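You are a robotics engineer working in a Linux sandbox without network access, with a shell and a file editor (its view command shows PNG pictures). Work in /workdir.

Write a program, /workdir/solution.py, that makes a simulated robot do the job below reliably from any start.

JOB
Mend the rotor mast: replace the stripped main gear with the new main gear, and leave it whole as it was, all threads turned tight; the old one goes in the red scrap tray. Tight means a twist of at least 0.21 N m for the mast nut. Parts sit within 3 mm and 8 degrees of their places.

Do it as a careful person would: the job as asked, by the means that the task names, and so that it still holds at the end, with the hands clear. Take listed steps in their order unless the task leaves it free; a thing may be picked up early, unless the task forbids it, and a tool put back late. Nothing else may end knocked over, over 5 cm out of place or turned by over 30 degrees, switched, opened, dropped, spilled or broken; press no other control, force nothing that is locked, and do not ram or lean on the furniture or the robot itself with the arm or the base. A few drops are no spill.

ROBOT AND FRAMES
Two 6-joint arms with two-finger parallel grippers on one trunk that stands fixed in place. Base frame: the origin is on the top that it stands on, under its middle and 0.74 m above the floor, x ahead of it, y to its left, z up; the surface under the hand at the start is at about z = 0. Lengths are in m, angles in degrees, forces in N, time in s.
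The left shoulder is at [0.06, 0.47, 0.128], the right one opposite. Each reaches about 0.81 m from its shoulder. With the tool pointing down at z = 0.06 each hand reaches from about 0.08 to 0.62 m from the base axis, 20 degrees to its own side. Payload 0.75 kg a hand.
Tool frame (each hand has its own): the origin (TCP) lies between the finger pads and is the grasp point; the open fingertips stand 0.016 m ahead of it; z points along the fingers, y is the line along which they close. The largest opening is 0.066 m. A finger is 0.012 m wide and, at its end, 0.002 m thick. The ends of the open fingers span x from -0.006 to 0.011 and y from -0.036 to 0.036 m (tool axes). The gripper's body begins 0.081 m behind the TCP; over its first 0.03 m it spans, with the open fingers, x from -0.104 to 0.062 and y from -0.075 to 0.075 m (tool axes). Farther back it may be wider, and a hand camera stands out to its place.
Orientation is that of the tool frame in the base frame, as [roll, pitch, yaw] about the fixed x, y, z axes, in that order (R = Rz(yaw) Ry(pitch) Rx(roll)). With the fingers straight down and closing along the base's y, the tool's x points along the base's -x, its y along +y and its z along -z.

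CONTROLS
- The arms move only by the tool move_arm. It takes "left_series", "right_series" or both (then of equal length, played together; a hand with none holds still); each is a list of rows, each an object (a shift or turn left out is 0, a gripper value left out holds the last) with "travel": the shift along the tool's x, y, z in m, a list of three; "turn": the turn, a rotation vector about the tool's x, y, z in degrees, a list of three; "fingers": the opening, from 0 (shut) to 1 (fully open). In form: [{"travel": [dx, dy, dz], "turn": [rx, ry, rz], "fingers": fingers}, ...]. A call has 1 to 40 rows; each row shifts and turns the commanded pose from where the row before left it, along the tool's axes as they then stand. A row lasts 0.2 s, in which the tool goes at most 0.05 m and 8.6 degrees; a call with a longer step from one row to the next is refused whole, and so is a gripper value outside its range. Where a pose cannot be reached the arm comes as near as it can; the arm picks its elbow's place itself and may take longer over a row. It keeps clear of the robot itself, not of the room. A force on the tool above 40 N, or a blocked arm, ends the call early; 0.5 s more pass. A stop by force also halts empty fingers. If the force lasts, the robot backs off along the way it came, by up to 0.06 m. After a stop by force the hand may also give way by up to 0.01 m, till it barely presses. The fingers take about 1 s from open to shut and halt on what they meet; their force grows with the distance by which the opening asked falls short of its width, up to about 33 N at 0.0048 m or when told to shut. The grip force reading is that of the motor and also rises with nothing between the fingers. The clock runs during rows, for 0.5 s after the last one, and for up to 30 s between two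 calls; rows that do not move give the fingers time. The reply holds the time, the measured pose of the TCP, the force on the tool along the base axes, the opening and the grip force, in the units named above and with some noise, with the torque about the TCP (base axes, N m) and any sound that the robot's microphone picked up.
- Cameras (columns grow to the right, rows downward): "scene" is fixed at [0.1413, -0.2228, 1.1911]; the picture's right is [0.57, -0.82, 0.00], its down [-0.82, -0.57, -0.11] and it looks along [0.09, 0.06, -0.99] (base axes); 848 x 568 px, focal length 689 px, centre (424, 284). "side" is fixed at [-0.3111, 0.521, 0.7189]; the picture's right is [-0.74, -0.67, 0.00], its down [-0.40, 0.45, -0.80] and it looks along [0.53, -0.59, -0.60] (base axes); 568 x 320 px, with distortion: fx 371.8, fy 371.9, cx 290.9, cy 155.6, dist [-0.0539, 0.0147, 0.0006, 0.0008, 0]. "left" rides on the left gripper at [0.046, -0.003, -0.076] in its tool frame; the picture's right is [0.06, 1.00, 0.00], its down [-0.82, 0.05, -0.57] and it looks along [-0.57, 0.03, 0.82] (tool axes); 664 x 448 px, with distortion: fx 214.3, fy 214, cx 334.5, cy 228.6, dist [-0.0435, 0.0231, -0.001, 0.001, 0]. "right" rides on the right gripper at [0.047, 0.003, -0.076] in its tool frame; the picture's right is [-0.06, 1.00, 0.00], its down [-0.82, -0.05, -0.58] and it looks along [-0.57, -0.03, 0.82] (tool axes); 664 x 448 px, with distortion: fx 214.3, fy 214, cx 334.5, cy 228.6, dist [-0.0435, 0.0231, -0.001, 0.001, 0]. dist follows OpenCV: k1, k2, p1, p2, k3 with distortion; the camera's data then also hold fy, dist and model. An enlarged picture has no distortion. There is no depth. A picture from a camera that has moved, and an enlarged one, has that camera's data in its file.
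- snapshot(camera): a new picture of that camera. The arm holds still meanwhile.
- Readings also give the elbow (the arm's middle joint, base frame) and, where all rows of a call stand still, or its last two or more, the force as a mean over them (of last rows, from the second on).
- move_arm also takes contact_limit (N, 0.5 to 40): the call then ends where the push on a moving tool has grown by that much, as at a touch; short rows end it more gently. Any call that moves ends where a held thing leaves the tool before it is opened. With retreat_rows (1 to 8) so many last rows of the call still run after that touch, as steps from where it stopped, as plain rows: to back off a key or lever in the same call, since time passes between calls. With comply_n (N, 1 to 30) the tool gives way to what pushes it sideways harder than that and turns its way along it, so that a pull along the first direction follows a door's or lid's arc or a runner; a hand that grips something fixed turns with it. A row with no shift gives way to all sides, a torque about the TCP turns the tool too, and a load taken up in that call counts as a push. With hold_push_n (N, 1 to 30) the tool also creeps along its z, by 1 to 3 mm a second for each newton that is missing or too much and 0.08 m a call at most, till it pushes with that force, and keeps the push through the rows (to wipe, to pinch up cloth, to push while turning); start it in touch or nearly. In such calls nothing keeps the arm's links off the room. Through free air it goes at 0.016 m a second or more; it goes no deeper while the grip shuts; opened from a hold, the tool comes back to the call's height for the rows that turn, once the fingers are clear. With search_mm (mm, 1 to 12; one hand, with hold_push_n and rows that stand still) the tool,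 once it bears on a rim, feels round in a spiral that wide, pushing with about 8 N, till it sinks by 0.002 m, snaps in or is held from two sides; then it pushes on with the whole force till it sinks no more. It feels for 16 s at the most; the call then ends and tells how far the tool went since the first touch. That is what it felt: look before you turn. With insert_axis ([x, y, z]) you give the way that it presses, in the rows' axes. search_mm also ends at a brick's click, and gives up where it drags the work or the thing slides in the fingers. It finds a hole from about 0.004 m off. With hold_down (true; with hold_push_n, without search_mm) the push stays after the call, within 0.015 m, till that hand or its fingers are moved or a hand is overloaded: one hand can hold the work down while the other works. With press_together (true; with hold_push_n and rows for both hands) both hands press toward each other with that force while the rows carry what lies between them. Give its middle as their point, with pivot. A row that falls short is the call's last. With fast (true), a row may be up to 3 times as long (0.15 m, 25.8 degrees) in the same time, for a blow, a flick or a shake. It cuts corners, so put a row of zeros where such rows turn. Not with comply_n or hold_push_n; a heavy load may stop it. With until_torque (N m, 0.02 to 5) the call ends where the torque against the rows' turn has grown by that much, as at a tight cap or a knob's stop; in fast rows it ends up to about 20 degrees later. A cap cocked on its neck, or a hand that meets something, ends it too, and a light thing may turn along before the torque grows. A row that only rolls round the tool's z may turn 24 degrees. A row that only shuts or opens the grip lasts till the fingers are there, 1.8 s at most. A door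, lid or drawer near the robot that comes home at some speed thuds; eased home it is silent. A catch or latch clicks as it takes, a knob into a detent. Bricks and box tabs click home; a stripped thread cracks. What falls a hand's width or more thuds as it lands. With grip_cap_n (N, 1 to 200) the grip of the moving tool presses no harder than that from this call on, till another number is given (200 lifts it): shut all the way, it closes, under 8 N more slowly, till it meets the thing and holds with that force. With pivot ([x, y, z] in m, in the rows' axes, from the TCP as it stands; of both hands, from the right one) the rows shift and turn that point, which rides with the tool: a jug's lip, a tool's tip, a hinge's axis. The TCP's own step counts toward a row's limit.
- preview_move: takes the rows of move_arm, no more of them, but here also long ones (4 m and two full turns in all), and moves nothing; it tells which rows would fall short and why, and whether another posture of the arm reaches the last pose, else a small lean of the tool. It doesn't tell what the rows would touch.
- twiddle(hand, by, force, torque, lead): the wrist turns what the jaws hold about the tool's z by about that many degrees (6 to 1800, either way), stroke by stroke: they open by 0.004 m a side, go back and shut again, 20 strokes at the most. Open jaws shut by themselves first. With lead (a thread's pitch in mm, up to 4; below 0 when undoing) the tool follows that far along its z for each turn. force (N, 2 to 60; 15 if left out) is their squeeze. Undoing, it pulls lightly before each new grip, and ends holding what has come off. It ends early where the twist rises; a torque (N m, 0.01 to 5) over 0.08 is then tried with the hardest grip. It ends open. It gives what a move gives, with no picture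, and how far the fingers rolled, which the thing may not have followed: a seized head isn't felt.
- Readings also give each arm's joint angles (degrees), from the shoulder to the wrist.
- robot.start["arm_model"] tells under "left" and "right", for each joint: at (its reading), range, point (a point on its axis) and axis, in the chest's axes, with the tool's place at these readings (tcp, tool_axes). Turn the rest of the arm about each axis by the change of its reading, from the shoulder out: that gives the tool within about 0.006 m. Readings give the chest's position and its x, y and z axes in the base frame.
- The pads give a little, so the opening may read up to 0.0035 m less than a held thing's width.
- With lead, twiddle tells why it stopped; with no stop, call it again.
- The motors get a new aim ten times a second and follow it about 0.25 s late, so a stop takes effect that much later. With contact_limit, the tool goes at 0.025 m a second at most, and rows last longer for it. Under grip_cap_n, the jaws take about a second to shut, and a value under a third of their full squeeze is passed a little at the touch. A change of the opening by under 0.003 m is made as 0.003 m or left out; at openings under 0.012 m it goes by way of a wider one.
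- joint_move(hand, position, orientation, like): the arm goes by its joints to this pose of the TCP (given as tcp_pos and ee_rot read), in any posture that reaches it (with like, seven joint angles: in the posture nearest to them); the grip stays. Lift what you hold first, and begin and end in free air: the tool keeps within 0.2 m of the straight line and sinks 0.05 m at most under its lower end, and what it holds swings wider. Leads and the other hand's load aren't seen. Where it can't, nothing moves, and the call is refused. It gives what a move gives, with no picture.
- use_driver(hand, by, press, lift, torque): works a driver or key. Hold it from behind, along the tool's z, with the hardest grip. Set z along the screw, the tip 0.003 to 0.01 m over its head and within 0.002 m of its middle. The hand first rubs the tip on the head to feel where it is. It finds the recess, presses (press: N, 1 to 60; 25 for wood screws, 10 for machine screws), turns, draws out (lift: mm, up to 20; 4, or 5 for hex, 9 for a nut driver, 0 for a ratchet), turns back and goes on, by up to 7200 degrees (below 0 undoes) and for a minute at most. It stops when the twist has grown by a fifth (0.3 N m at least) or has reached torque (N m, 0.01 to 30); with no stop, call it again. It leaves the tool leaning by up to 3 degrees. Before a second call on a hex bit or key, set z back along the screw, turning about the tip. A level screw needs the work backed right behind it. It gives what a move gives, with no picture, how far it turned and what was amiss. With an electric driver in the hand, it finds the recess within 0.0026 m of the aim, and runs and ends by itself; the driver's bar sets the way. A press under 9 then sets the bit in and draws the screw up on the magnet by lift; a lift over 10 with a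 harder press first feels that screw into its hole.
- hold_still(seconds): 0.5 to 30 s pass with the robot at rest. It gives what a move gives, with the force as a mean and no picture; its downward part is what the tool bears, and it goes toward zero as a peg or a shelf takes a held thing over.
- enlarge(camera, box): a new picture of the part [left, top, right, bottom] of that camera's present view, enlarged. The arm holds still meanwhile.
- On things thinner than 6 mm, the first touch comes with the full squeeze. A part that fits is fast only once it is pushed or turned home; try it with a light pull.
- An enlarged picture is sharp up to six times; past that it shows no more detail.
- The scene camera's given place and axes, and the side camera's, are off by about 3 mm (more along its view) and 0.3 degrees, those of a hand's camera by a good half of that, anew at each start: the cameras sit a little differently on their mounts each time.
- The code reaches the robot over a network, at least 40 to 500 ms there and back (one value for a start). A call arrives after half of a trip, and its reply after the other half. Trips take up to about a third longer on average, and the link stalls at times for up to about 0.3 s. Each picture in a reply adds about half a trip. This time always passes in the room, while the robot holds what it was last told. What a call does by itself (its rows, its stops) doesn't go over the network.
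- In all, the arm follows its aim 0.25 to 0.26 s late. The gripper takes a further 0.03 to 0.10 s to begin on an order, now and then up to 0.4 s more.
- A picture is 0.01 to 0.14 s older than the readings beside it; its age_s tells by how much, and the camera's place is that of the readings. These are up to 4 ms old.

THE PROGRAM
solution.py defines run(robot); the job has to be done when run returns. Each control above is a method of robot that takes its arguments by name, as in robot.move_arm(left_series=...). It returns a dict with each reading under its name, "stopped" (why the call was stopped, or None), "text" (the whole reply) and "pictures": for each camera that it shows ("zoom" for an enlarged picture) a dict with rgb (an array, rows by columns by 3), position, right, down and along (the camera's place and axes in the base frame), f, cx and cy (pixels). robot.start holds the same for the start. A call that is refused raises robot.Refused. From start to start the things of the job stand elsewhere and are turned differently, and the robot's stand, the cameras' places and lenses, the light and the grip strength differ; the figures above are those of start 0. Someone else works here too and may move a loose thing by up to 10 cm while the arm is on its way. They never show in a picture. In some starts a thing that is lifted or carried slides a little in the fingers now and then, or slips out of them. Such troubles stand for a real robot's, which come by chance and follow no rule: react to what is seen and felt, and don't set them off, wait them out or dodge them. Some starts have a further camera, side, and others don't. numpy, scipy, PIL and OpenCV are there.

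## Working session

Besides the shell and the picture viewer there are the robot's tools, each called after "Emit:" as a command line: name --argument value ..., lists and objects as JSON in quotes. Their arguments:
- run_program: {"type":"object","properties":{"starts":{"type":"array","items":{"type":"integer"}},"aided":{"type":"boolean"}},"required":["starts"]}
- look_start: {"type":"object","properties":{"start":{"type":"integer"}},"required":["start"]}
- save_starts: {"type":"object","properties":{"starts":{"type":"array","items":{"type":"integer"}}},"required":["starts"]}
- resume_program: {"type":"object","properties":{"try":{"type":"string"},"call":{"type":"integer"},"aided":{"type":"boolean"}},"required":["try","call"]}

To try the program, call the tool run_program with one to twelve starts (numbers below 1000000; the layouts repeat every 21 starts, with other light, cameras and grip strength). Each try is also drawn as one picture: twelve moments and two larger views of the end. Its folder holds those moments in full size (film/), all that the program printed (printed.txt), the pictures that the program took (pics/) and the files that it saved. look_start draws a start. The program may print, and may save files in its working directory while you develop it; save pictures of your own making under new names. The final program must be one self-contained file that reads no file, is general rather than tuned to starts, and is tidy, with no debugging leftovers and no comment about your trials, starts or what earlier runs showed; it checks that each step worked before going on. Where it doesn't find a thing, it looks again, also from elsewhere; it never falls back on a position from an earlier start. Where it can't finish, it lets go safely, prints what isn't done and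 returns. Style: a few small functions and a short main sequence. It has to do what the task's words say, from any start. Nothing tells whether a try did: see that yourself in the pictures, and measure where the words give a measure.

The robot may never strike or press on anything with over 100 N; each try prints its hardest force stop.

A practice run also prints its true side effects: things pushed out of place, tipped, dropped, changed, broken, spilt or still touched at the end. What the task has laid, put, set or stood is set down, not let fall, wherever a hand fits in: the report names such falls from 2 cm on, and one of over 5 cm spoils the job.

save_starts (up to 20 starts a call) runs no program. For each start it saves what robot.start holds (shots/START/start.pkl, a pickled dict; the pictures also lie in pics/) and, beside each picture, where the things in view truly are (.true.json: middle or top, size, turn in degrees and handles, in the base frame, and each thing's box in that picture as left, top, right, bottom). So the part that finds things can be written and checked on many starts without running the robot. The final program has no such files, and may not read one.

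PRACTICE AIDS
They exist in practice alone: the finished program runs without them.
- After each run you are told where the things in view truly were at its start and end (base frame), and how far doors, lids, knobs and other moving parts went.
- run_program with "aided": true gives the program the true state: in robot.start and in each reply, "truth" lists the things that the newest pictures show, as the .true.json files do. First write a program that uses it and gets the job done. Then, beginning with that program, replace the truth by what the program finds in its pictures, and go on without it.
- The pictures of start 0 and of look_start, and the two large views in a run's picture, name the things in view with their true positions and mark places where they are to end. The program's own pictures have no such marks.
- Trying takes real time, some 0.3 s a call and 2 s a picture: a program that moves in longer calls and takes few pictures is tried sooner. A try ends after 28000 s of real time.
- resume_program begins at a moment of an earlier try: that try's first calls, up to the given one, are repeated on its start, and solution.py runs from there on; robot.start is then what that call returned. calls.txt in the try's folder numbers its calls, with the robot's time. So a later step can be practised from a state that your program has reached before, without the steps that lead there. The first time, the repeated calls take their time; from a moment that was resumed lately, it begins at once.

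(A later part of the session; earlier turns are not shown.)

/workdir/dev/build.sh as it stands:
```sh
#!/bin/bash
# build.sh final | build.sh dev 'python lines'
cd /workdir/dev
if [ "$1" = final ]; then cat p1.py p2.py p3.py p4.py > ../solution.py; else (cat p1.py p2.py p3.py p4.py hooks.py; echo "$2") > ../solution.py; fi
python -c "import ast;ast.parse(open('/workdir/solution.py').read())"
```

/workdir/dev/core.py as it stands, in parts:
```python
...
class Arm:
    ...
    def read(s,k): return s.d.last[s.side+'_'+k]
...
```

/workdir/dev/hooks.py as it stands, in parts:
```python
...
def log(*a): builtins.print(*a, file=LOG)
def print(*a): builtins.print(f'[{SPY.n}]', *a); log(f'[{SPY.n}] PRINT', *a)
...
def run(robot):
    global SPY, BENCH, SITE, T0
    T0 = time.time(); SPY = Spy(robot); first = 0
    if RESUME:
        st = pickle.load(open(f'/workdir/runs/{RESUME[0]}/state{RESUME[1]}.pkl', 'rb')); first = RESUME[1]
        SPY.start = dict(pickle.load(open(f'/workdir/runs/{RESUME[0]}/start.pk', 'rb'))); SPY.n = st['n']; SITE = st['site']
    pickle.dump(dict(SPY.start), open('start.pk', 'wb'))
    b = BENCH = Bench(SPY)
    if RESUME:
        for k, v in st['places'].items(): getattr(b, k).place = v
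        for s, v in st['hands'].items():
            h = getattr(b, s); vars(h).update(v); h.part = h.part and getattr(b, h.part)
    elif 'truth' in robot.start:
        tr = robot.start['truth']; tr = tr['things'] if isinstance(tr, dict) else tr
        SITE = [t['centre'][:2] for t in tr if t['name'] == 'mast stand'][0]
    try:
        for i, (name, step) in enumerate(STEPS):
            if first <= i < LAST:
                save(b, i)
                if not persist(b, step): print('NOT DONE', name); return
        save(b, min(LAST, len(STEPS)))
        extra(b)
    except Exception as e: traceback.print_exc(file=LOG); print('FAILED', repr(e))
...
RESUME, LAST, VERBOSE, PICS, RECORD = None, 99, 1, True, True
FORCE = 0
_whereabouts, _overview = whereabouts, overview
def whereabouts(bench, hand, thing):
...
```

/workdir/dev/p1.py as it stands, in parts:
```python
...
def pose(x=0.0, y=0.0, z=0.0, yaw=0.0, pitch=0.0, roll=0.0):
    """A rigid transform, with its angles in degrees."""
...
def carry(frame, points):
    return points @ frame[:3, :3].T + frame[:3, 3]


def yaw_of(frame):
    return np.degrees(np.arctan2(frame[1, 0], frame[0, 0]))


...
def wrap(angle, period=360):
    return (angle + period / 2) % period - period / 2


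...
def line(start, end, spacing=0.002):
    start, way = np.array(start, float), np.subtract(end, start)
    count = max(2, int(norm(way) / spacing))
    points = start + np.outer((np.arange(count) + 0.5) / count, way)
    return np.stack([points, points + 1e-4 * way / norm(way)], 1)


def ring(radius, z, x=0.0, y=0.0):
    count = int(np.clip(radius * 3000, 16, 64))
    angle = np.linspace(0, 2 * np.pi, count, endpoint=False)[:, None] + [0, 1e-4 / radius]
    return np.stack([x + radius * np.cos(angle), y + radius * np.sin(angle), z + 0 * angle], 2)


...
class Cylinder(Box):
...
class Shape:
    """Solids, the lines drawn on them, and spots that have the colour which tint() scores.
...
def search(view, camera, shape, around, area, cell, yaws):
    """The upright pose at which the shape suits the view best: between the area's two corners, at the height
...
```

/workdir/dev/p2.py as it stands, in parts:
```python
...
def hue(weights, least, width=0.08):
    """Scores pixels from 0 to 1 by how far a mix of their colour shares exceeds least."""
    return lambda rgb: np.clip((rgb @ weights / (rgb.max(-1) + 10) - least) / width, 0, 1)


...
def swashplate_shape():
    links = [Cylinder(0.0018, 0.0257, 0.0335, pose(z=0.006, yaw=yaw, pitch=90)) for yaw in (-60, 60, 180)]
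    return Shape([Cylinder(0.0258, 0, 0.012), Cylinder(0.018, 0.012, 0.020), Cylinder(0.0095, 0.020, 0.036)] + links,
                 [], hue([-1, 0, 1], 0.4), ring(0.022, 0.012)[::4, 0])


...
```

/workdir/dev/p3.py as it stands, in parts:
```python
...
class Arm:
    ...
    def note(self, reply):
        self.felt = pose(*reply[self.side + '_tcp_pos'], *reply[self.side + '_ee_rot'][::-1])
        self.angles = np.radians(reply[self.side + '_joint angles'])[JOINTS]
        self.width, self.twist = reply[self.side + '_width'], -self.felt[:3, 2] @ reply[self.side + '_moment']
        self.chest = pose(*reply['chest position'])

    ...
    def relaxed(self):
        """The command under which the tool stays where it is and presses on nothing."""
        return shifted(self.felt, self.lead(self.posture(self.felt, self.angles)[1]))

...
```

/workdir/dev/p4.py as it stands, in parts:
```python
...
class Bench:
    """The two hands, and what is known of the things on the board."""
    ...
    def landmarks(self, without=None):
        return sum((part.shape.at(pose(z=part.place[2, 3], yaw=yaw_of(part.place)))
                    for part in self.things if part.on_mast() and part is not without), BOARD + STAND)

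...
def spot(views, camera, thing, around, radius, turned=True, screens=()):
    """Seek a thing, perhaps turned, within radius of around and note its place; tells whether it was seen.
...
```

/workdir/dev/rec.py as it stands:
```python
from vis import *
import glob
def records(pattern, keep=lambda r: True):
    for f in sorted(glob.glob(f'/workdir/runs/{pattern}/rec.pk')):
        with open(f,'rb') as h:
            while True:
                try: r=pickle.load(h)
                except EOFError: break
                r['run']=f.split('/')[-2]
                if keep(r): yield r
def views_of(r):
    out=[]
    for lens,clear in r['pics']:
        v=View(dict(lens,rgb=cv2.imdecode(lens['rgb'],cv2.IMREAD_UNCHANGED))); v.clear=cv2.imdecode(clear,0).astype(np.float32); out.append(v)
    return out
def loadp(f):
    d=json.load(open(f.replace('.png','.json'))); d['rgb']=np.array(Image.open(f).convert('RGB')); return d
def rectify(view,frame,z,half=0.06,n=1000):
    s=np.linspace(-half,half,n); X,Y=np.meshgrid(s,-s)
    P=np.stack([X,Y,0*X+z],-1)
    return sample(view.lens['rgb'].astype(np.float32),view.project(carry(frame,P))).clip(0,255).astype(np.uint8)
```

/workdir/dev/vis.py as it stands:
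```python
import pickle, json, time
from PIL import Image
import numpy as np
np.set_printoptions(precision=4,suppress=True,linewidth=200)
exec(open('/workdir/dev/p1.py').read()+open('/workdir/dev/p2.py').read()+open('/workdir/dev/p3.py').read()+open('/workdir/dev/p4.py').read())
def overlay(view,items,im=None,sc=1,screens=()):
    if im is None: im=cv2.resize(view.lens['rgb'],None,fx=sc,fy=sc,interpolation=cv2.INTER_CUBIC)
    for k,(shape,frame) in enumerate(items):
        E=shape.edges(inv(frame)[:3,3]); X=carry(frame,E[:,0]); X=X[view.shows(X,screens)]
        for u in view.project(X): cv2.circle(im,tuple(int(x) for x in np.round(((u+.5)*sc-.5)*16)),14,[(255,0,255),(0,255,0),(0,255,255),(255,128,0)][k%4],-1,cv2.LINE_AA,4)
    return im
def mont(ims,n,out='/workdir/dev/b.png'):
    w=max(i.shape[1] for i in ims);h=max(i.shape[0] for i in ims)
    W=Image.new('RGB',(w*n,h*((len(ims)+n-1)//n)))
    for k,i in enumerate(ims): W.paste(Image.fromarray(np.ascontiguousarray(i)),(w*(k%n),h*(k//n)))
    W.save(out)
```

```bash
cd /workdir/dev && python - <<'E'
import re,glob,numpy as np
w=lambda a,p:(a+p/2)%p-p/2
E={'swashplate':[], 'rotor head':[]}
for f in sorted(glob.glob('../runs/02[2-9]*/log.txt')+glob.glob('../runs/03*/log.txt')):
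    for l in open(f):
        m=re.search(r'\[(\d+)\] spot (swashplate|rotor head) True r0.006 .* y(-?[\d.]+) l.*ty(-?[\d.]+)',l)
        if m: E[m[2]].append((w(float(m[3])-float(m[4]),120 if m[2][0]=='s' else 180),float(m[4]),f[8:-8],m[1]))
        m=re.search(r'hold True (.+?) s.* d \[(.*?)\] \[(.*?)\]',l)
        if m and abs(float(m[3].split()[2]))>3: print(f[8:-8],l.strip()[:170])
for k,v in E.items():
    a=np.array([x[0] for x in v]); print(k,len(a),np.percentile(abs(a),[50,90,100]).round(1)); print([ (round(x[0],1),)+x[1:] for x in v if abs(x[0])>2.5 or abs(w(x[1],120 if k[0]=='s' else 180))>2.5])
E
cat > u6.py <<'E'
from rec import *
import vis
class R: start={'arm_model':{'left':0,'right':0}}
vis.Hand=lambda *a:None
B=Bench(R); th=B.swashplate; tiles=[]
for r in records('035_start110',lambda r:r['n']==369):
    V=views_of(r)
    for k,v in r['places'].items(): getattr(B,k).place=v
    sc=[(B.landmarks(th),inv(r['camera']))]
    ok=vis.spot(V,r['camera'],th,r['around'],r['radius'],True,sc); print(yaw_of(th.place))
    tiles=[overlay(V[0],[(th.shape,inv(r['camera'])@th.place)]),overlay(V[1],[(th.shape,inv(r['camera'])@th.place)]),V[1].lens['rgb'],overlay(V[1],[(th.shape,inv(r['camera'])@th.place@pose(yaw=7.5))])]
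mont(tiles,2,'a.png')
E
python u6.py
```

```text
022_start0 [328] hold True swashplate s0.75 w0.0178 d [ 0.3 -0.   0.7] [-0.2  0.3  4.3] part [  0.5  -0.4 199.2] y-4.3 l0.6 |est-true [-0.5  0.1  0.2] ty-4.0 tt0
022_start10 [366] hold True swashplate s0.74 w0.0177 d [ 0.9 -0.1 -1.3] [-0.1  0.5  7.4] part [ -0.3  -0.7 200.1] y-7.3 l0.7 |est-true [-0.3 -0.   1.1] ty-8.0 tt1
022_start11 [135] hold True swashplate s0.75 w0.0179 d [ 1.4 -0.1 -0.4] [0.2 0.2 5.7] part [  38.9 -124.4   58.3] y-95.7 l0.4 |est-true [-0.6 -0.4 -0.7] ty265.0 tt0
022_start17 [112] hold True rotor head s0.75 w0.031 d [-0.2  0.1  2.9] [ 0.1  0.5 -4.6] part [130.5 -69.3  57.8] y4.6 l0.4 |est-true [-0.5  0.8 -0.7] ty5.0 tt0
022_start17 [138] hold True swashplate s0.73 w0.0177 d [0.2 0.2 1.4] [-0.6 -0.3 -3.1] part [  39.1 -124.8   58.3] y-86.7 l0.6 |est-true [0.8 1.1 0.3] ty-87.0 tt0
022_start8 [134] hold True swashplate s0.75 w0.0176 d [ 0.7  0.3 -0.5] [-0.7 -0.1  7.7] part [  39.6 -125.    60.1] y-97.7 l0.8 |est-true [ 0.1 -0.2  0.1] ty262.0 tt0
022_start8 [393] hold True swashplate s0.65 w0.0176 d [-0.  -0.1 -1.1] [ 0.2 -0.1 -7.9] part [ -1.1  -1.5 200.6] y7.8 l0.2 |est-true [-0.1 -2.   0.6] ty-25.0 tt0
022_start9 [307] hold True new gear s0.49 w0.0308 d [ 0.  -0.1 -0.4] [-1.7 -0.4 -3.7] part [ -1.    1.4 200.6] y4.2 l0.2 |est-true [-0.   0.5  0.6] ty2.0 tt1
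023_start12 [136] hold True swashplate s0.77 w0.0178 d [-1.1 -0.1  0.3] [ 0.1 -0.2 -3.8] part [  40.9 -123.9   56.3] y-86.2 l0.2 |est-true [-0.4  0.1 -0.7] ty-86.0 tt0
023_start12 [194] hold True stripped gear s0.67 w0.0307 d [0.6 0.  0.7] [ 3.6 -0.3  6.2] part [  11.9 -246.    60.1] y-7.3 l0.8 |est-true [ 0.   0.9 -0.9] ty-8.0 tt1
023_start14 [346] hold True swashplate s0.71 w0.0176 d [-2.  -0.3 -1. ] [0.  0.5 7.3] part [  0.    1.6 201.5] y-7.3 l0.8 |est-true [-1.   0.4  0.5] ty-8.0 tt1
023_start18 [228] hold True new gear s0.70 w0.0308 d [-0.9  0.1 -0.2] [ 0.  -0.2 -3.2] part [ 69.7 199.6  61.9] y3.3 l0.3 |est-true [-0.4 -0.4 -0.1] ty4.0 tt0
023_start22 [234] hold True new gear s0.68 w0.0303 d [0.  0.2 1.6] [-0.3 -0.1  3.3] part [ 67.8 200.3  58.5] y-3.4 l0.2 |est-true [ 0.8 -3.7 -3.5] ty178.0 tt1
030_start100 [216] hold True stripped gear s0.64 w0.031 d [ 0.4 -0.   1.1] [ 3.4 -0.   5.9] part [  14.  -248.6   62.1] y-6.3 l0.7 |est-true [1.  0.2 0.1] ty-7.0 tt0
030_start100 [362] hold True swashplate s0.74 w0.0178 d [-0.1 -0.  -0.9] [-0.2  0.6  5. ] part [ -1.5   0.  200.1] y-5.2 l0.9 |est-true [ 0.6 -0.3  0.1] ty-5.0 tt1
030_start106 [139] hold True swashplate s0.72 w0.0175 d [-1.  -0.3  0.7] [ 0.4 -0.2  4. ] part [  40.1 -125.7   61.2] y-93.7 l0.3 |est-true [0.4 0.4 0.2] ty266.0 tt0
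030_start109 [230] hold True new gear s0.65 w0.0302 d [0.9 0.2 1.3] [-0.1  1.6  3.9] part [ 67.8 199.   58. ] y-3.5 l1.8 |est-true [ 0.2 -0.2 -1. ] ty-4.0 tt0
033_start208 [347] hold True new gear s0.56 w0.031 d [-0. -0.  0.] [ 2.1 -0.2  3.2] part [ -0.4  -0.7 197.8] y-3.8 l0.2 |est-true [-0.3 -0.7 -0.2] ty268.0 tt0
033_start208 [363] hold True new gear s0.57 w0.031 d [ 0. -0.  0.] [-2.4  0.  -4. ] part [ 69.4 198.3  57.4] y4.2 l0.5 |est-true [ 0.5 -0.7 -0.6] ty-88.0 tt1
035_start110 [280] hold True new gear s0.66 w0.0304 d [ 1.2  0.1 -0.5] [-1.9 -0.1 -3.2] part [  0.5   2.6 198.4] y3.8 l0.2 |est-true [ 0.4 -0.5  0.4] ty4.0 tt1
035_start207 [137] hold True swashplate s0.75 w0.0177 d [-1.2  0.2  7.3] [-0.5 -0.4 -5.5] part [  39.3 -125.9   51.6] y-84.5 l0.4 |est-true [-0.1 -0.1  0.6] ty-85.0 tt0
swashplate 159 [ 0.3  2.7 30.6]
[(30.6, -2.0, '022_start10', '377'), (7.9, 0.0, '022_start8', '125'), (8.1, 0.0, '022_start8', '337'), (7.6, 0.0, '022_start8', '370'), (24.8, 0.0, '022_start8', '383'), (7.3, -33.0, '022_start8', '405'), (0.5, -33.0, '022_start8', '413'), (0.9, -33.0, '022_start8', '417'), (-6.0, 0.0, '023_start13', '127'), (-7.5, 0.0, '030_start100', '122'), (-2.7, 0.0, '030_start101', '123'), (-8.0, 0.0, '030_start102', '123'), (4.9, 0.0, '030_start106', '124'), (2.9, 0.0, '030_start108', '125'), (-7.4, 0.0, '030_start110', '122'), (-7.8, 0.0, '030_start111', '123'), (-7.5, 0.0, '035_start110', '123'), (-7.6, 5.0, '035_start110', '369'), (-7.5, 0.0, '035_start207', '123')]
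rotor head 195 [0.1 0.3 0.6]
[(0.0, -32.0, '023_start14', '98'), (-0.1, -32.0, '023_start14', '102')]
-2.629352559518575
```

View /workdir/dev/a.png

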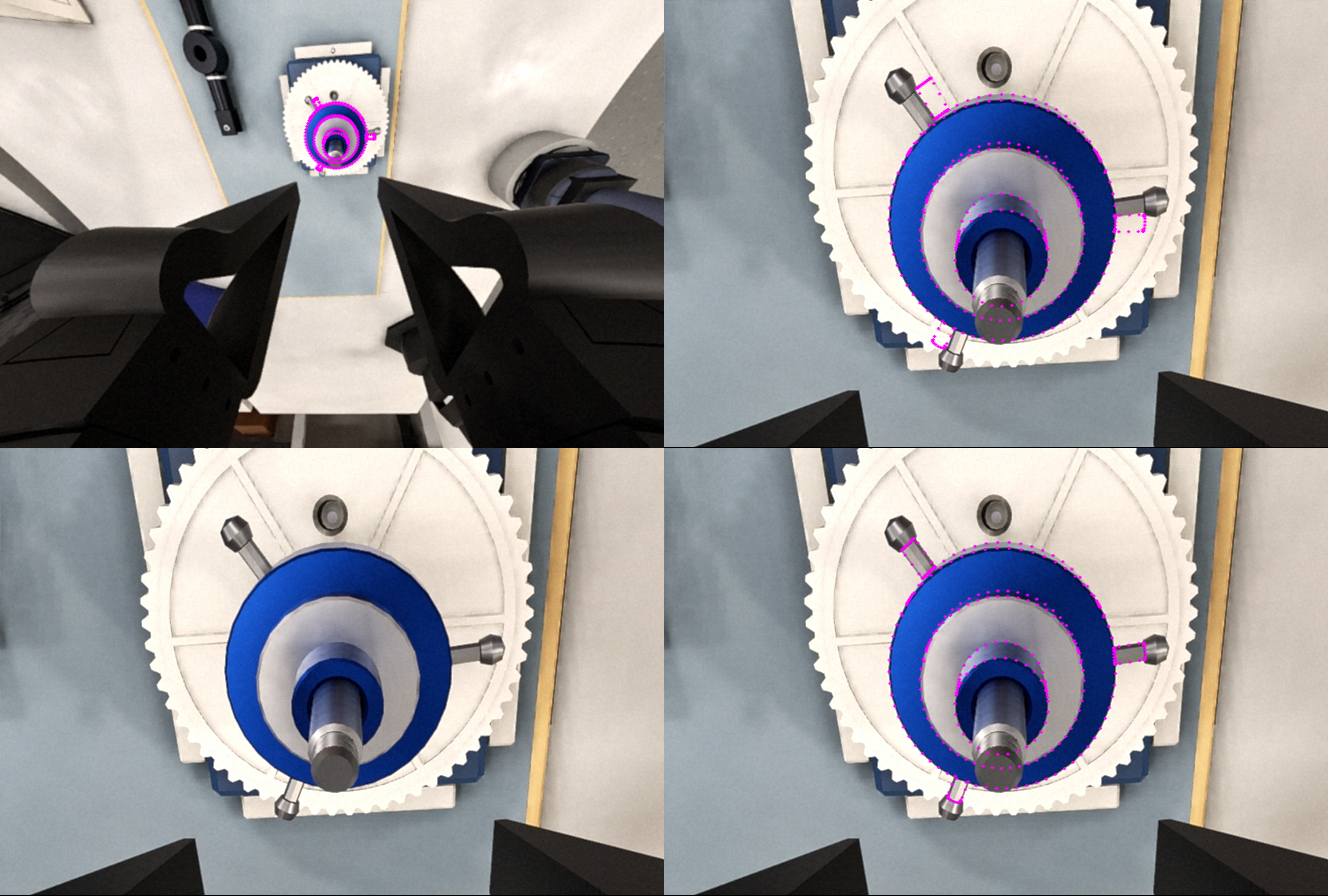

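```bash
cd /workdir/dev && cat > u7.py <<'E'
from rec import *
import vis
class R: start={'arm_model':{'left':0,'right':0}}
vis.Hand=lambda *a:None
B=Bench(R); th=B.swashplate; tiles=[]
for r in records('035_start110',lambda r:r['n'] in (369,345)):
    V=views_of(r)
    for k,v in r['places'].items(): getattr(B,k).place=v
    sc=[(B.landmarks(th),inv(r['camera']))]
    ok=vis.spot(V,r['camera'],th,r['around'],r['radius'],r['n']==369,sc)
    P=th.place@pose(yaw=7.5*(r['n']==369))
    im=rectify(V[1],inv(r['camera'])@P,0.006,0.045,900).copy()
    for yaw in (-60,60,180):
        c=carry(pose(yaw=yaw),np.array([0.036,0,0]))
        cv2.circle(im,(int(450+c[0]*1e4),int(450-c[1]*1e4)),32,(255,0,255),1,cv2.LINE_AA)
    tiles.append(im)
mont(tiles,2,'a.png')
E
python u7.py
```

```text
(no output)
```

View /workdir/dev/a.png

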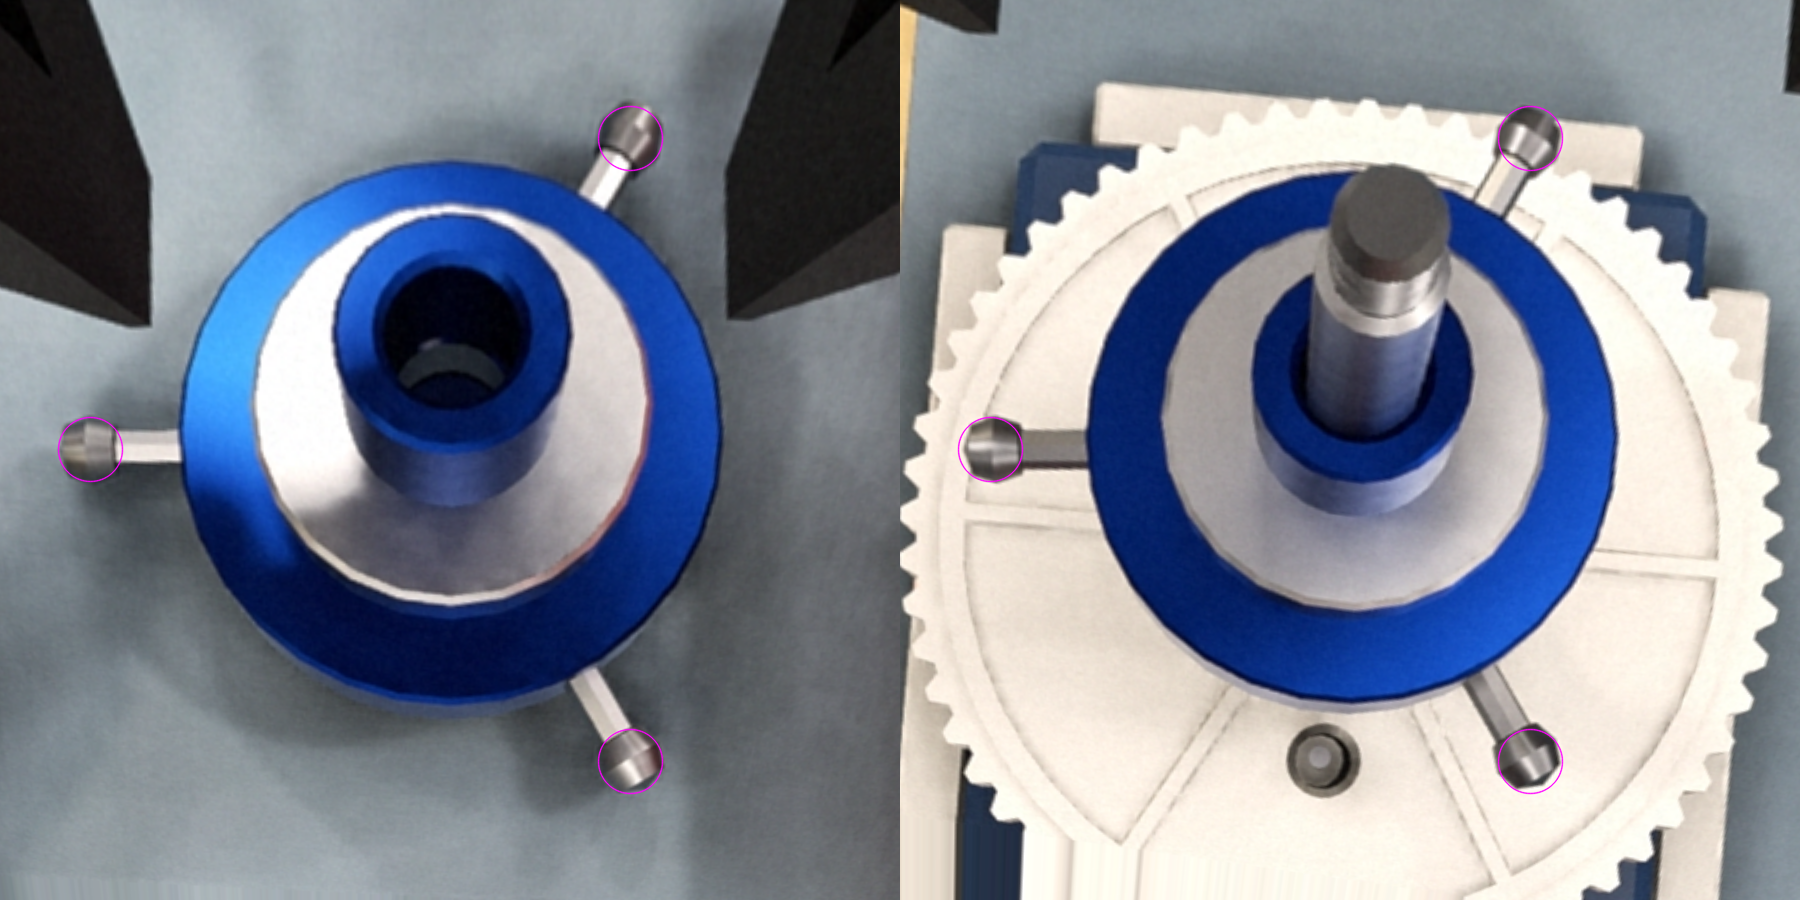

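```bash
cd /workdir/dev && cat > u8.py <<'E'
from rec import *
import collections,sys,vis
from multiprocessing import Pool
cv2.setNumThreads(1)
class R: start={'arm_model':{'left':0,'right':0}}
vis.Hand=lambda *a:None
LAST=[0,0]
_f=vis.fit
def g(*a,**k):
    r=_f(*a,**k); LAST[0]=r[2]; return r
vis.fit=g
def job(r):
    B=Bench(R); th=B.swashplate; t=r['truth'].get('swashplate')
    if not t or abs(np.array(t['centre'][:2])-r['site']-r['around'][:2,3]).max()>r['radius']+.006: return
    for k,v in r['places'].items(): getattr(B,k).place=v
    far=r['camera'][2,3]>.27 or r['radius']>.02
    around=r['around'].copy()
    if not far: around=pose(*around[:3,3],t['yaw']+90+(r['n']%5-2))
    ok=vis.spot(views_of(r),r['camera'],th,around,r['radius'],far,[(B.landmarks(th),inv(r['camera']))] if r['radius']<.2 else ())
    c=carry(pose(yaw=t['yaw']+90),np.array([-.004,0,.018]))+th.place[:3,3]+[*r['site'],0]-t['centre']
    return (r['radius'],bool(far)),ok,LAST[0],wrap(yaw_of(th.place)-t['yaw']-90,120),norm(c[:2])*1000,c[2]*1000,r['run'],r['n']
if __name__=='__main__':
    rs=list(records('0[23][0-5]_*',lambda r:r['thing']=='swashplate' and r['run']>'022'))
    with Pool(2) as P: res=[x for x in P.map(job,rs,4) if x]
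    for k in sorted({x[0] for x in res}):
        a=np.array([x[2:6] for x in res if x[0]==k and x[1]])
        print(k,len(a),'sup',np.percentile(a[:,0],[0,50]).round(2),'yaw',np.percentile(abs(a[:,1]),[50,90,100]).round(1),'xy',np.percentile(a[:,2],[50,100]).round(1),'z',np.percentile(a[:,3],[0,50,100]).round(1))
    print([(x[0],x[1],round(x[3],1))+x[6:] for x in res if not x[1] or abs(x[3])>2.5])
E
python u8.py; cp p2.py /tmp/p2_before.py; python - <<'E'
def sub(f,a,b):
    s=open(f).read(); assert s.count(a)==1,(f,a,s.count(a)); open(f,'w').write(s.replace(a,b))
sub('p2.py','''    links = [Cylinder(0.0018, 0.0257, 0.0335, pose(z=0.006, yaw=yaw, pitch=90)) for yaw in (-60, 60, 180)]
    return Shape([Cylinder(0.0258, 0, 0.012), Cylinder(0.018, 0.012, 0.020), Cylinder(0.0095, 0.020, 0.036)] + links,
                 [], hue([-1, 0, 1], 0.4), ring(0.022, 0.012)[::4, 0])
''','''    links = [pose(z=0.006, yaw=yaw) for yaw in (-60, 60, 180)]
    balls = [Cylinder(0.003, -0.0006, 0.0006, link @ pose(0.036)) for link in links]
    rods = [carry(link, line((0.027, y, 0), (0.033, y, 0), 0.0008)) for link in links for y in (-0.0016, 0.0016)]
    return Shape([Cylinder(0.0258, 0, 0.012), Cylinder(0.018, 0.012, 0.020), Cylinder(0.0095, 0.020, 0.036)] + balls,
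                 rods, hue([-1, 0, 1], 0.4), ring(0.022, 0.012)[::4, 0])
''')
E
python u8.py
```

```text
(0.006, False) 69 sup [0.72 0.78] yaw [0.2 0.9 1.3] xy [0.1 0.9] z [-0.1  0.3  0.7]
(0.006, True) 90 sup [0.71 0.78] yaw [0.5 5.1 8.1] xy [0.3 1.1] z [-1.4 -0.1  0.7]
(0.01, False) 55 sup [0.61 0.72] yaw [0.2 0.6 0.7] xy [0.6 1.5] z [-1.9 -0.5  0.4]
(0.12, True) 62 sup [0.76 0.87] yaw [0.3 0.6 0.9] xy [1.1 2. ] z [-2.5 -1.5 -0.8]
(0.45, True) 9 sup [0.74 0.81] yaw [ 1.2  9.5 14.3] xy [1.2 1.6] z [-0.7 -0.4 -0. ]
[((0.006, True), True, np.float64(-3.3), '022_start11', 121), ((0.006, True), True, np.float64(7.3), '022_start8', 345), ((0.006, True), True, np.float64(-7.4), '023_start13', 127), ((0.006, True), True, np.float64(3.6), '023_start24', 125), ((0.006, True), True, np.float64(-7.5), '030_start100', 122), ((0.006, True), True, np.float64(-8.1), '030_start102', 123), ((0.006, True), True, np.float64(4.9), '030_start106', 124), ((0.006, True), True, np.float64(-7.6), '030_start110', 122), ((0.006, True), True, np.float64(-7.7), '030_start111', 123), ((0.45, True), True, np.float64(8.4), '032_start204', 348), ((0.45, True), True, np.float64(14.3), '035_start105', 333), ((0.45, True), True, np.float64(-7.5), '035_start105', 353), ((0.006, True), True, np.float64(-7.5), '035_start110', 123), ((0.006, True), True, np.float64(-7.6), '035_start110', 369), ((0.006, True), True, np.float64(-7.5), '035_start207', 123), ((0.45, True), True, np.float64(6.9), '035_start207', 333)]
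(0.006, False) 69 sup [0.69 0.75] yaw [0.3 0.6 0.9] xy [0.2 1. ] z [-0.2  0.3  0.6]
(0.006, True) 90 sup [0.71 0.75] yaw [0.2 0.5 0.8] xy [0.3 0.8] z [-1.5  0.   1.1]
(0.01, False) 55 sup [0.61 0.71] yaw [0.3 0.5 1. ] xy [0.5 1.7] z [-2.   0.1  1.1]
(0.12, True) 62 sup [0.72 0.81] yaw [0.3 0.9 1.3] xy [1.1 2. ] z [-2.3 -1.3 -0.4]
(0.45, True) 9 sup [0.73 0.8 ] yaw [2.3 7.3 9.3] xy [1.1 1.4] z [-0.7 -0.4 -0.1]
[((0.45, True), True, np.float64(2.6), '032_start208', 366), ((0.45, True), True, np.float64(3.4), '032_start209', 345), ((0.45, True), True, np.float64(9.3), '035_start105', 333), ((0.45, True), True, np.float64(-6.8), '035_start105', 353)]
```

```bash
cd /workdir/dev && grep -n "balls" p2.py && cat p?.py | awk 'length>120' && ./build.sh dev 'VERBOSE=1; FORCE=0; PICS=False' && tail -n 1 ../solution.py
```

```text
37:    balls = [Cylinder(0.003, -0.0006, 0.0006, link @ pose(0.036)) for link in links]
39:    return Shape([Cylinder(0.0258, 0, 0.012), Cylinder(0.018, 0.012, 0.020), Cylinder(0.0095, 0.020, 0.036)] + balls,
VERBOSE=1; FORCE=0; PICS=False
```

Emit:
run_program --starts '[8,10,108,110,201,207]' --aided true

```text
start 8: the program ran to its end; ended at 888 s after 476 calls; force stops 0; side effects: none; picture: runs/036_start8/film.png
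truly, at the start (base frame, m): main gear middle [0.295, 0.183, 0.024], turned -123.0 degrees; bearing block middle [0.27, -0.08, 0.088], turned -90.0 degrees; swashplate middle [0.266, -0.08, 0.12], turned -90.0 degrees; rotor head middle [0.27, -0.08, 0.152], turned -90.0 degrees; mast nut middle [0.27, -0.08, 0.174], turned -90.0 degrees; stripped main gear middle [0.27, -0.08, 0.06], turned -90.0 degrees; red scrap tray inside top [0.285, -0.33, 0.014], turned -90.0 degrees; blue tool box lid middle [0.623, 0.355, 0.27], turned to -0.0 degrees (shut 0.0, open 100.0); scrap tray middle [0.285, -0.33, 0.023], turned -90.0 degrees; blue tool box middle [0.631, 0.352, 0.115], turned 65.0 degrees; mast stand middle [0.27, -0.08, 0.093], turned -90.0 degrees; rotor project board middle [0.325, -0.08, 0.01], turned -90.0 degrees; rotor leaflet middle [0.592, -0.403, 0.133], turned -96.0 degrees
truly, at the end (base frame, m): main gear middle [0.27, -0.081, 0.06], turned -90.0 degrees; bearing block middle [0.27, -0.079, 0.088], turned -90.0 degrees; swashplate middle [0.266, -0.08, 0.12], turned -89.0 degrees; rotor head middle [0.27, -0.081, 0.152], turned -90.0 degrees; mast nut middle [0.27, -0.08, 0.174], turned -120.0 degrees; stripped main gear middle [0.288, -0.324, 0.028], turned -92.0 degrees; red scrap tray inside top [0.285, -0.33, 0.014], turned -90.0 degrees; scrap tray middle [0.285, -0.33, 0.023], turned -90.0 degrees; blue tool box lid middle [0.623, 0.355, 0.27], turned to -0.0 degrees (shut 0.0, open 100.0); rotor leaflet middle [0.592, -0.403, 0.133], turned -96.0 degrees; blue tool box middle [0.631, 0.352, 0.115], turned 65.0 degrees; mast stand middle [0.27, -0.08, 0.093], turned -90.0 degrees
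truly, parts that move: blue tool box lid turns from 0 (shut) to 100 (open) degrees: -0 at the start, -0 to -0 on the way, -0 at the end

start 10: the program ran to its end; ended at 1047 s after 518 calls; force stops 0; side effects: none; picture: runs/036_start10/film.png
truly, at the start (base frame, m): main gear middle [0.337, 0.191, 0.024], turned 11.0 degrees; swashplate middle [0.266, -0.08, 0.12], turned -90.0 degrees; rotor head middle [0.27, -0.08, 0.152], turned -90.0 degrees; mast nut middle [0.27, -0.08, 0.174], turned -90.0 degrees; stripped main gear middle [0.27, -0.08, 0.06], turned -90.0 degrees; red scrap tray inside top [0.285, -0.33, 0.014], turned -90.0 degrees; blue tool box lid middle [0.623, 0.355, 0.27], turned to -0.0 degrees (shut 0.0, open 100.0); scrap tray middle [0.285, -0.33, 0.023], turned -90.0 degrees; blue tool box middle [0.63, 0.352, 0.115], turned 65.0 degrees; mast stand middle [0.27, -0.08, 0.093], turned -90.0 degrees; rotor project board middle [0.325, -0.08, 0.01], turned -90.0 degrees; blue tool box latch middle [0.748, 0.392, 0.237], turned to -0.0 degrees (shut 0.0, open 80.0); rotor leaflet middle [0.614, -0.392, 0.133], turned -89.0 degrees
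truly, at the end (base frame, m): main gear middle [0.271, -0.081, 0.06], turned 90.0 degrees; bearing block middle [0.27, -0.08, 0.088], turned -91.0 degrees; swashplate middle [0.266, -0.08, 0.12], turned -90.0 degrees; rotor head middle [0.271, -0.08, 0.152], turned -90.0 degrees; mast nut middle [0.27, -0.08, 0.174], turned -117.0 degrees; stripped main gear middle [0.287, -0.327, 0.028], turned -91.0 degrees; red scrap tray inside top [0.285, -0.33, 0.014], turned -90.0 degrees; scrap tray middle [0.285, -0.33, 0.023], turned -90.0 degrees; blue tool box lid middle [0.623, 0.355, 0.27], turned to -0.0 degrees (shut 0.0, open 100.0); rotor leaflet middle [0.614, -0.392, 0.133], turned -89.0 degrees; blue tool box middle [0.63, 0.352, 0.115], turned 65.0 degrees; mast stand middle [0.27, -0.08, 0.093], turned -90.0 degrees
truly, parts that move: blue tool box lid turns from 0 (shut) to 100 (open) degrees: -0 at the start, -0 to -0 on the way, -0 at the end; blue tool box latch turns from 0 (shut) to 80 (open) degrees: -0 at the start, -0 to -0 on the way, -0 at the end
[84] the mast nut is not between the fingers
[249] the new gear is not between the fingers

start 108: the program ran to its end; ended at 796 s after 492 calls; force stops 0; side effects: none; picture: runs/036_start108/film.png
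truly, at the start (base frame, m): main gear middle [0.331, 0.207, 0.024], turned -52.0 degrees; bearing block middle [0.27, -0.08, 0.088], turned -90.0 degrees; swashplate middle [0.266, -0.08, 0.12], turned -90.0 degrees; rotor head middle [0.27, -0.08, 0.152], turned -90.0 degrees; mast nut middle [0.27, -0.08, 0.174], turned -90.0 degrees; stripped main gear middle [0.27, -0.08, 0.06], turned -90.0 degrees; red scrap tray inside top [0.285, -0.33, 0.014], turned -90.0 degrees; scrap tray middle [0.285, -0.33, 0.023], turned -90.0 degrees; mast stand middle [0.27, -0.08, 0.093], turned -90.0 degrees; rotor project board middle [0.325, -0.08, 0.01], turned -90.0 degrees; rotor leaflet middle [0.584, -0.395, 0.133], turned -88.0 degrees
truly, at the end (base frame, m): main gear middle [0.27, -0.081, 0.06], turned -90.0 degrees; bearing block middle [0.27, -0.08, 0.088], turned -90.0 degrees; swashplate middle [0.266, -0.08, 0.12], turned -89.0 degrees; rotor head middle [0.27, -0.08, 0.152], turned -90.0 degrees; mast nut middle [0.27, -0.08, 0.174], turned -135.0 degrees; stripped main gear middle [0.287, -0.324, 0.028], turned -90.0 degrees; red scrap tray inside top [0.285, -0.33, 0.014], turned -90.0 degrees; scrap tray middle [0.285, -0.33, 0.023], turned -90.0 degrees; blue tool box lid middle [0.623, 0.355, 0.27], turned to -0.0 degrees (shut 0.0, open 100.0); rotor leaflet middle [0.584, -0.395, 0.133], turned -88.0 degrees; blue tool box middle [0.63, 0.352, 0.115], turned 65.0 degrees
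truly, parts that move: blue tool box lid turns from 0 (shut) to 100 (open) degrees: -0 at the start, -0 to -0 on the way, -0 at the end
[357] the rotor head is not where it was

start 110: the program ran to its end; ended at 823 s after 493 calls; force stops 0; side effects: none; picture: runs/036_start110/film.png
truly, at the start (base frame, m): main gear middle [0.321, 0.23, 0.024], turned -158.0 degrees; bearing block middle [0.27, -0.08, 0.088], turned -90.0 degrees; swashplate middle [0.266, -0.08, 0.12], turned -90.0 degrees; rotor head middle [0.27, -0.08, 0.152], turned -90.0 degrees; mast nut middle [0.27, -0.08, 0.174], turned -90.0 degrees; stripped main gear middle [0.27, -0.08, 0.06], turned -90.0 degrees; red scrap tray inside top [0.285, -0.33, 0.014], turned -90.0 degrees; scrap tray middle [0.285, -0.33, 0.023], turned -90.0 degrees; blue tool box lid middle [0.623, 0.355, 0.27], turned to -0.0 degrees (shut 0.0, open 100.0); mast stand middle [0.27, -0.08, 0.093], turned -90.0 degrees; rotor project board middle [0.325, -0.08, 0.01], turned -90.0 degrees; rotor leaflet middle [0.607, -0.39, 0.133], turned -91.0 degrees; blue tool box middle [0.631, 0.352, 0.115], turned 65.0 degrees
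truly, at the end (base frame, m): main gear middle [0.27, -0.081, 0.06], turned -89.0 degrees; bearing block middle [0.27, -0.08, 0.088], turned -90.0 degrees; swashplate middle [0.266, -0.081, 0.12], turned -89.0 degrees; rotor head middle [0.27, -0.081, 0.152], turned -90.0 degrees; mast nut middle [0.27, -0.08, 0.174], turned -99.0 degrees; stripped main gear middle [0.289, -0.327, 0.028], turned -90.0 degrees; red scrap tray inside top [0.285, -0.33, 0.014], turned -90.0 degrees; scrap tray middle [0.285, -0.33, 0.023], turned -90.0 degrees; blue tool box lid middle [0.623, 0.355, 0.27], turned to -0.0 degrees (shut 0.0, open 100.0); rotor leaflet middle [0.607, -0.39, 0.133], turned -91.0 degrees; blue tool box middle [0.631, 0.352, 0.115], turned 65.0 degrees; mast stand middle [0.27, -0.08, 0.093], turned -90.0 degrees
truly, parts that move: blue tool box lid turns from 0 (shut) to 100 (open) degrees: -0 at the start, -0 to -0 on the way, -0 at the end
[327] the swashplate is not where it was

start 201: the program ran to its end; ended at 748 s after 465 calls; force stops 0; side effects: none; picture: runs/036_start201/film.png
truly, at the start (base frame, m): main gear middle [0.231, 0.144, 0.024], turned -115.0 degrees; bearing block middle [0.27, -0.08, 0.088], turned -90.0 degrees; swashplate middle [0.266, -0.08, 0.12], turned -90.0 degrees; rotor head middle [0.27, -0.08, 0.152], turned -90.0 degrees; mast nut middle [0.27, -0.08, 0.174], turned -90.0 degrees; stripped main gear middle [0.27, -0.08, 0.06], turned -90.0 degrees; red scrap tray inside top [0.285, -0.33, 0.014], turned -90.0 degrees; blue tool box lid middle [0.623, 0.355, 0.27], turned to -0.0 degrees (shut 0.0, open 100.0); scrap tray middle [0.285, -0.33, 0.023], turned -90.0 degrees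; mast stand middle [0.27, -0.08, 0.093], turned -90.0 degrees; blue tool box middle [0.63, 0.352, 0.115], turned 65.0 degrees; rotor project board middle [0.325, -0.08, 0.01], turned -90.0 degrees; rotor leaflet middle [0.609, -0.366, 0.133], turned -89.0 degrees
truly, at the end (base frame, m): main gear middle [0.271, -0.08, 0.06], turned -90.0 degrees; bearing block middle [0.271, -0.08, 0.088], turned -93.0 degrees; swashplate middle [0.266, -0.08, 0.12], turned -89.0 degrees; rotor head middle [0.27, -0.08, 0.152], turned -90.0 degrees; mast nut middle [0.27, -0.08, 0.174], turned -92.0 degrees; stripped main gear middle [0.289, -0.33, 0.028], turned -91.0 degrees; red scrap tray inside top [0.285, -0.33, 0.014], turned -90.0 degrees; scrap tray middle [0.285, -0.33, 0.023], turned -90.0 degrees; blue tool box lid middle [0.623, 0.355, 0.27], turned to -0.0 degrees (shut 0.0, open 100.0); rotor leaflet middle [0.609, -0.366, 0.133], turned -89.0 degrees; blue tool box middle [0.63, 0.352, 0.115], turned 65.0 degrees; mast stand middle [0.27, -0.08, 0.093], turned -90.0 degrees
truly, parts that move: blue tool box lid turns from 0 (shut) to 100 (open) degrees: -0 at the start, -0 to -0 on the way, -0 at the end

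start 207: the program ran to its end; ended at 836 s after 467 calls; force stops 0; side effects: none; picture: runs/036_start207/film.png
truly, at the start (base frame, m): main gear middle [0.211, 0.145, 0.024], turned -74.0 degrees; bearing block middle [0.27, -0.08, 0.088], turned -90.0 degrees; swashplate middle [0.266, -0.08, 0.12], turned -90.0 degrees; rotor head middle [0.27, -0.08, 0.152], turned -90.0 degrees; mast nut middle [0.27, -0.08, 0.174], turned -90.0 degrees; stripped main gear middle [0.27, -0.08, 0.06], turned -90.0 degrees; red scrap tray inside top [0.285, -0.33, 0.014], turned -90.0 degrees; blue tool box lid middle [0.623, 0.355, 0.27], turned to -0.0 degrees (shut 0.0, open 100.0); mast stand middle [0.27, -0.08, 0.093], turned -90.0 degrees; scrap tray middle [0.285, -0.33, 0.023], turned -90.0 degrees; blue tool box middle [0.63, 0.352, 0.115], turned 65.0 degrees; rotor project board middle [0.325, -0.08, 0.01], turned -90.0 degrees; rotor leaflet middle [0.602, -0.404, 0.133], turned -86.0 degrees
truly, at the end (base frame, m): main gear middle [0.27, -0.081, 0.06], turned -90.0 degrees; bearing block middle [0.27, -0.081, 0.088], turned -90.0 degrees; swashplate middle [0.266, -0.081, 0.12], turned -89.0 degrees; rotor head middle [0.27, -0.081, 0.152], turned -90.0 degrees; mast nut middle [0.27, -0.08, 0.174], turned -89.0 degrees; stripped main gear middle [0.288, -0.328, 0.028], turned -91.0 degrees; red scrap tray inside top [0.285, -0.33, 0.014], turned -90.0 degrees; scrap tray middle [0.285, -0.33, 0.023], turned -90.0 degrees; blue tool box lid middle [0.623, 0.355, 0.27], turned to -0.0 degrees (shut 0.0, open 100.0); rotor leaflet middle [0.602, -0.404, 0.133], turned -86.0 degrees; blue tool box middle [0.63, 0.352, 0.115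], turned 65.0 degrees
truly, parts that move: blue tool box lid turns from 0 (shut) to 100 (open) degrees: -0 at the start, -0 to -0 on the way, -0 at the end
```

```bash
cd /workdir/dev && python near.py '036_*' | cut -c1-190 | head -50; python - <<'E'
s=open('hooks.py').read()
a="h = getattr(b, s); vars(h).update(v); h.part = h.part and getattr(b, h.part)\n"
assert a in s
s=s.replace(a,a+"            if FOREIGN: h.note(robot.start); h.command = h.relaxed()\n").replace("FORCE = 0\n","FORCE = FOREIGN = 0\n")
open('hooks.py','w').write(s)
E
sed -n 381,387p ../runs/031_start201/calls.txt; ./build.sh dev 'VERBOSE=1; PICS=False; FOREIGN=1; RESUME=("036_start201",11)'
```

```text
## 036_start10
[82] !! stopped in row 7 (right hand): the held thing left the tool; the commanded pose is now the heard: thud [('right', array([ 134., -200., 223.]), [0.4032, -0.2837, 0.0798
[84] PRINT the mast nut is not between the fingers
[247] !! stopped in row 1 (left hand): the held thing left the tool; the commanded pose is now the [('left', array([ 67., 269., 87.]), [0.3343, 0.1819, 0.0885], 0.0)]
[249] PRINT the new gear is not between the fingers
## 036_start108
[176] spot scrap tray True r0.12 c0 s0.92 t1.00 [ 13.8 -246.7 5.1] y-0.1 l0.7 |est-true [-1.1 3.4 -5.4] ty0.0 tt0
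[204] spot scrap tray True r0.12 c0 s0.97 t0.95 [ 17.7 -246.6 4.4] y-0.1 l0.2 |est-true [ 2.6 3.4 -6.1] ty0.0 tt0
[276] look True s0.40 shift [-0.2 0.4 -0.4] [ 0. -0.1 -0.1] at [ -0. 0. 109.]
[355] MOVED rotor head [0.401, -0.149, 0.025] (call 354) -> [0.431, -0.079, 0.025] yaw -90.0->-89.0 tilt 0
[357] spot rotor head False r0.01 c0 s0.16 t-1.00 [130.6 -69.3 9.5] y-0.1 l1.5 |est-true [-30.3 -70. -1. ] ty1.0 tt0
[357] PRINT the rotor head is not where it was
## 036_start110
[85] hold True mast nut s0.85 w0.0307 d [-1.2 -0.1 -0.5] [ 0. -0.5 -0. ] part [ 133.7 -197.7 60.5] y-0.2 l0.8 |est-true [-0.3 2.2 0.5] ty149.0 tt1
[278] look True s0.41 shift [ 0.1 0.4 -0.5] [ 0.1 -0.1 -0.1] at [ -0. -1. 108.]
[325] MOVED swashplate [0.31, -0.199, 0.028] (call 324) -> [0.281, -0.209, 0.028] yaw -179.0->-178.0 tilt 0
[327] spot swashplate False r0.01 c0 s0.13 t-1.00 [ 39.6 -121.9 8.8] y-89.0 l0.5 |est-true [28.5 10.9 -1.2] ty-88.0 tt0
[327] PRINT the swashplate is not where it was
## 036_start201
[183] look True s0.41 shift [ 0.1 -0.1 -0.3] [-0.1 -0. 0. ] at [ -2. -2. 107.]
## 036_start207
[466] spot rotor head True r0.006 c0 s0.73 t0.73 [ 0.4 0.7 135.7] y0.1 l0.3 |est-true [ 0.4 1.8 -1.8] ty0.0 tt0
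## 036_start8
[176] spot scrap tray True r0.12 c0 s0.95 t1.00 [ 14. -246.8 5.4] y-0.1 l0.2 |est-true [-1. 3.2 -5.1] ty0.0 tt0
[204] spot scrap tray True r0.12 c0 s0.93 t0.95 [ 17.9 -246.8 4.8] y-0.0 l0.1 |est-true [ 2.9 3.2 -5.7] ty0.0 tt0
381 611.5 s snapshot
382 613.4 s move_arm
383 615.9 s move_arm
384 617.7 s move_arm
385 617.8 s snapshot
386 618.0 s enlarge
387 619.1 s move_arm
```

Emit:
resume_program --try "031_start201" --call 386 --aided false

```text
start 201: the program ran to its end; ended at 786 s after 101 calls; force stops 0; side effects: none; picture: runs/037_start201/film.png
truly, at the start (base frame, m): main gear middle [0.231, 0.144, 0.024], turned -115.0 degrees; bearing block middle [0.27, -0.08, 0.088], turned -90.0 degrees; swashplate middle [0.266, -0.08, 0.12], turned -90.0 degrees; rotor head middle [0.27, -0.08, 0.152], turned -90.0 degrees; mast nut middle [0.27, -0.08, 0.174], turned -90.0 degrees; stripped main gear middle [0.27, -0.08, 0.06], turned -90.0 degrees; red scrap tray inside top [0.285, -0.33, 0.014], turned -90.0 degrees; blue tool box lid middle [0.623, 0.355, 0.27], turned to -0.0 degrees (shut 0.0, open 100.0); scrap tray middle [0.285, -0.33, 0.023], turned -90.0 degrees; mast stand middle [0.27, -0.08, 0.093], turned -90.0 degrees; blue tool box middle [0.63, 0.352, 0.115], turned 65.0 degrees; rotor project board middle [0.325, -0.08, 0.01], turned -90.0 degrees; rotor leaflet middle [0.609, -0.366, 0.133], turned -89.0 degrees
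truly, at the end (base frame, m): main gear middle [0.27, -0.08, 0.06], turned -90.0 degrees; bearing block middle [0.27, -0.08, 0.088], turned -90.0 degrees; swashplate middle [0.266, -0.08, 0.12], turned -90.0 degrees; rotor head middle [0.27, -0.081, 0.152], turned -90.0 degrees; mast nut middle [0.27, -0.08, 0.174], turned -94.0 degrees; stripped main gear middle [0.287, -0.328, 0.028], turned -91.0 degrees; red scrap tray inside top [0.285, -0.33, 0.014], turned -90.0 degrees; scrap tray middle [0.285, -0.33, 0.023], turned -90.0 degrees; blue tool box lid middle [0.623, 0.355, 0.27], turned to -0.0 degrees (shut 0.0, open 100.0); rotor leaflet middle [0.609, -0.366, 0.133], turned -89.0 degrees; blue tool box middle [0.63, 0.352, 0.115], turned 65.0 degrees; mast stand middle [0.27, -0.08, 0.093], turned -90.0 degrees
truly, parts that move: blue tool box lid turns from 0 (shut) to 100 (open) degrees: -0 at the start, -0 to -0 on the way, -0 at the end
```

```bash
cd /workdir/dev && grep -E "whereabouts|r0.45|r0.12" ../runs/037_start201/log.txt | cut -c1-120; ./build.sh final && mkdir -p old/v038 && cp p?.py hooks.py old/v038/ && cp ../solution.py old/v038/solution.py && wc -l ../solution.py && awk 'length>120' ../solution.py | wc -l; grep -n -E "open\(|pickle|json|VERBOSE|truth|FORCE" ../solution.py; python -m pyflakes ../solution.py 2>&1 | head
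```

```text
[375] whereabouts mast nut 0 [ 135.  -198.8   10. ] y-0.1 l0.0 
[379] spot mast nut False r0.12 c0 s0.26 t-1.00 [ 135.  -198.8   10. ] y-0.1 l0.0
[383] spot mast nut True r0.45 c0 s0.94 t1.00 [ 100.1 -112.2    9.8] y-0.1 l0.1
[383] whereabouts mast nut 1 [ 100.1 -112.2    9.8] y-0.1 l0.1 
[386] spot mast nut True r0.12 c0 s0.84 t1.00 [  99.6 -111.6    8.4] y-0.1 l0.0
1128 ../solution.py
0
python3.13: No module named pyflakes
```

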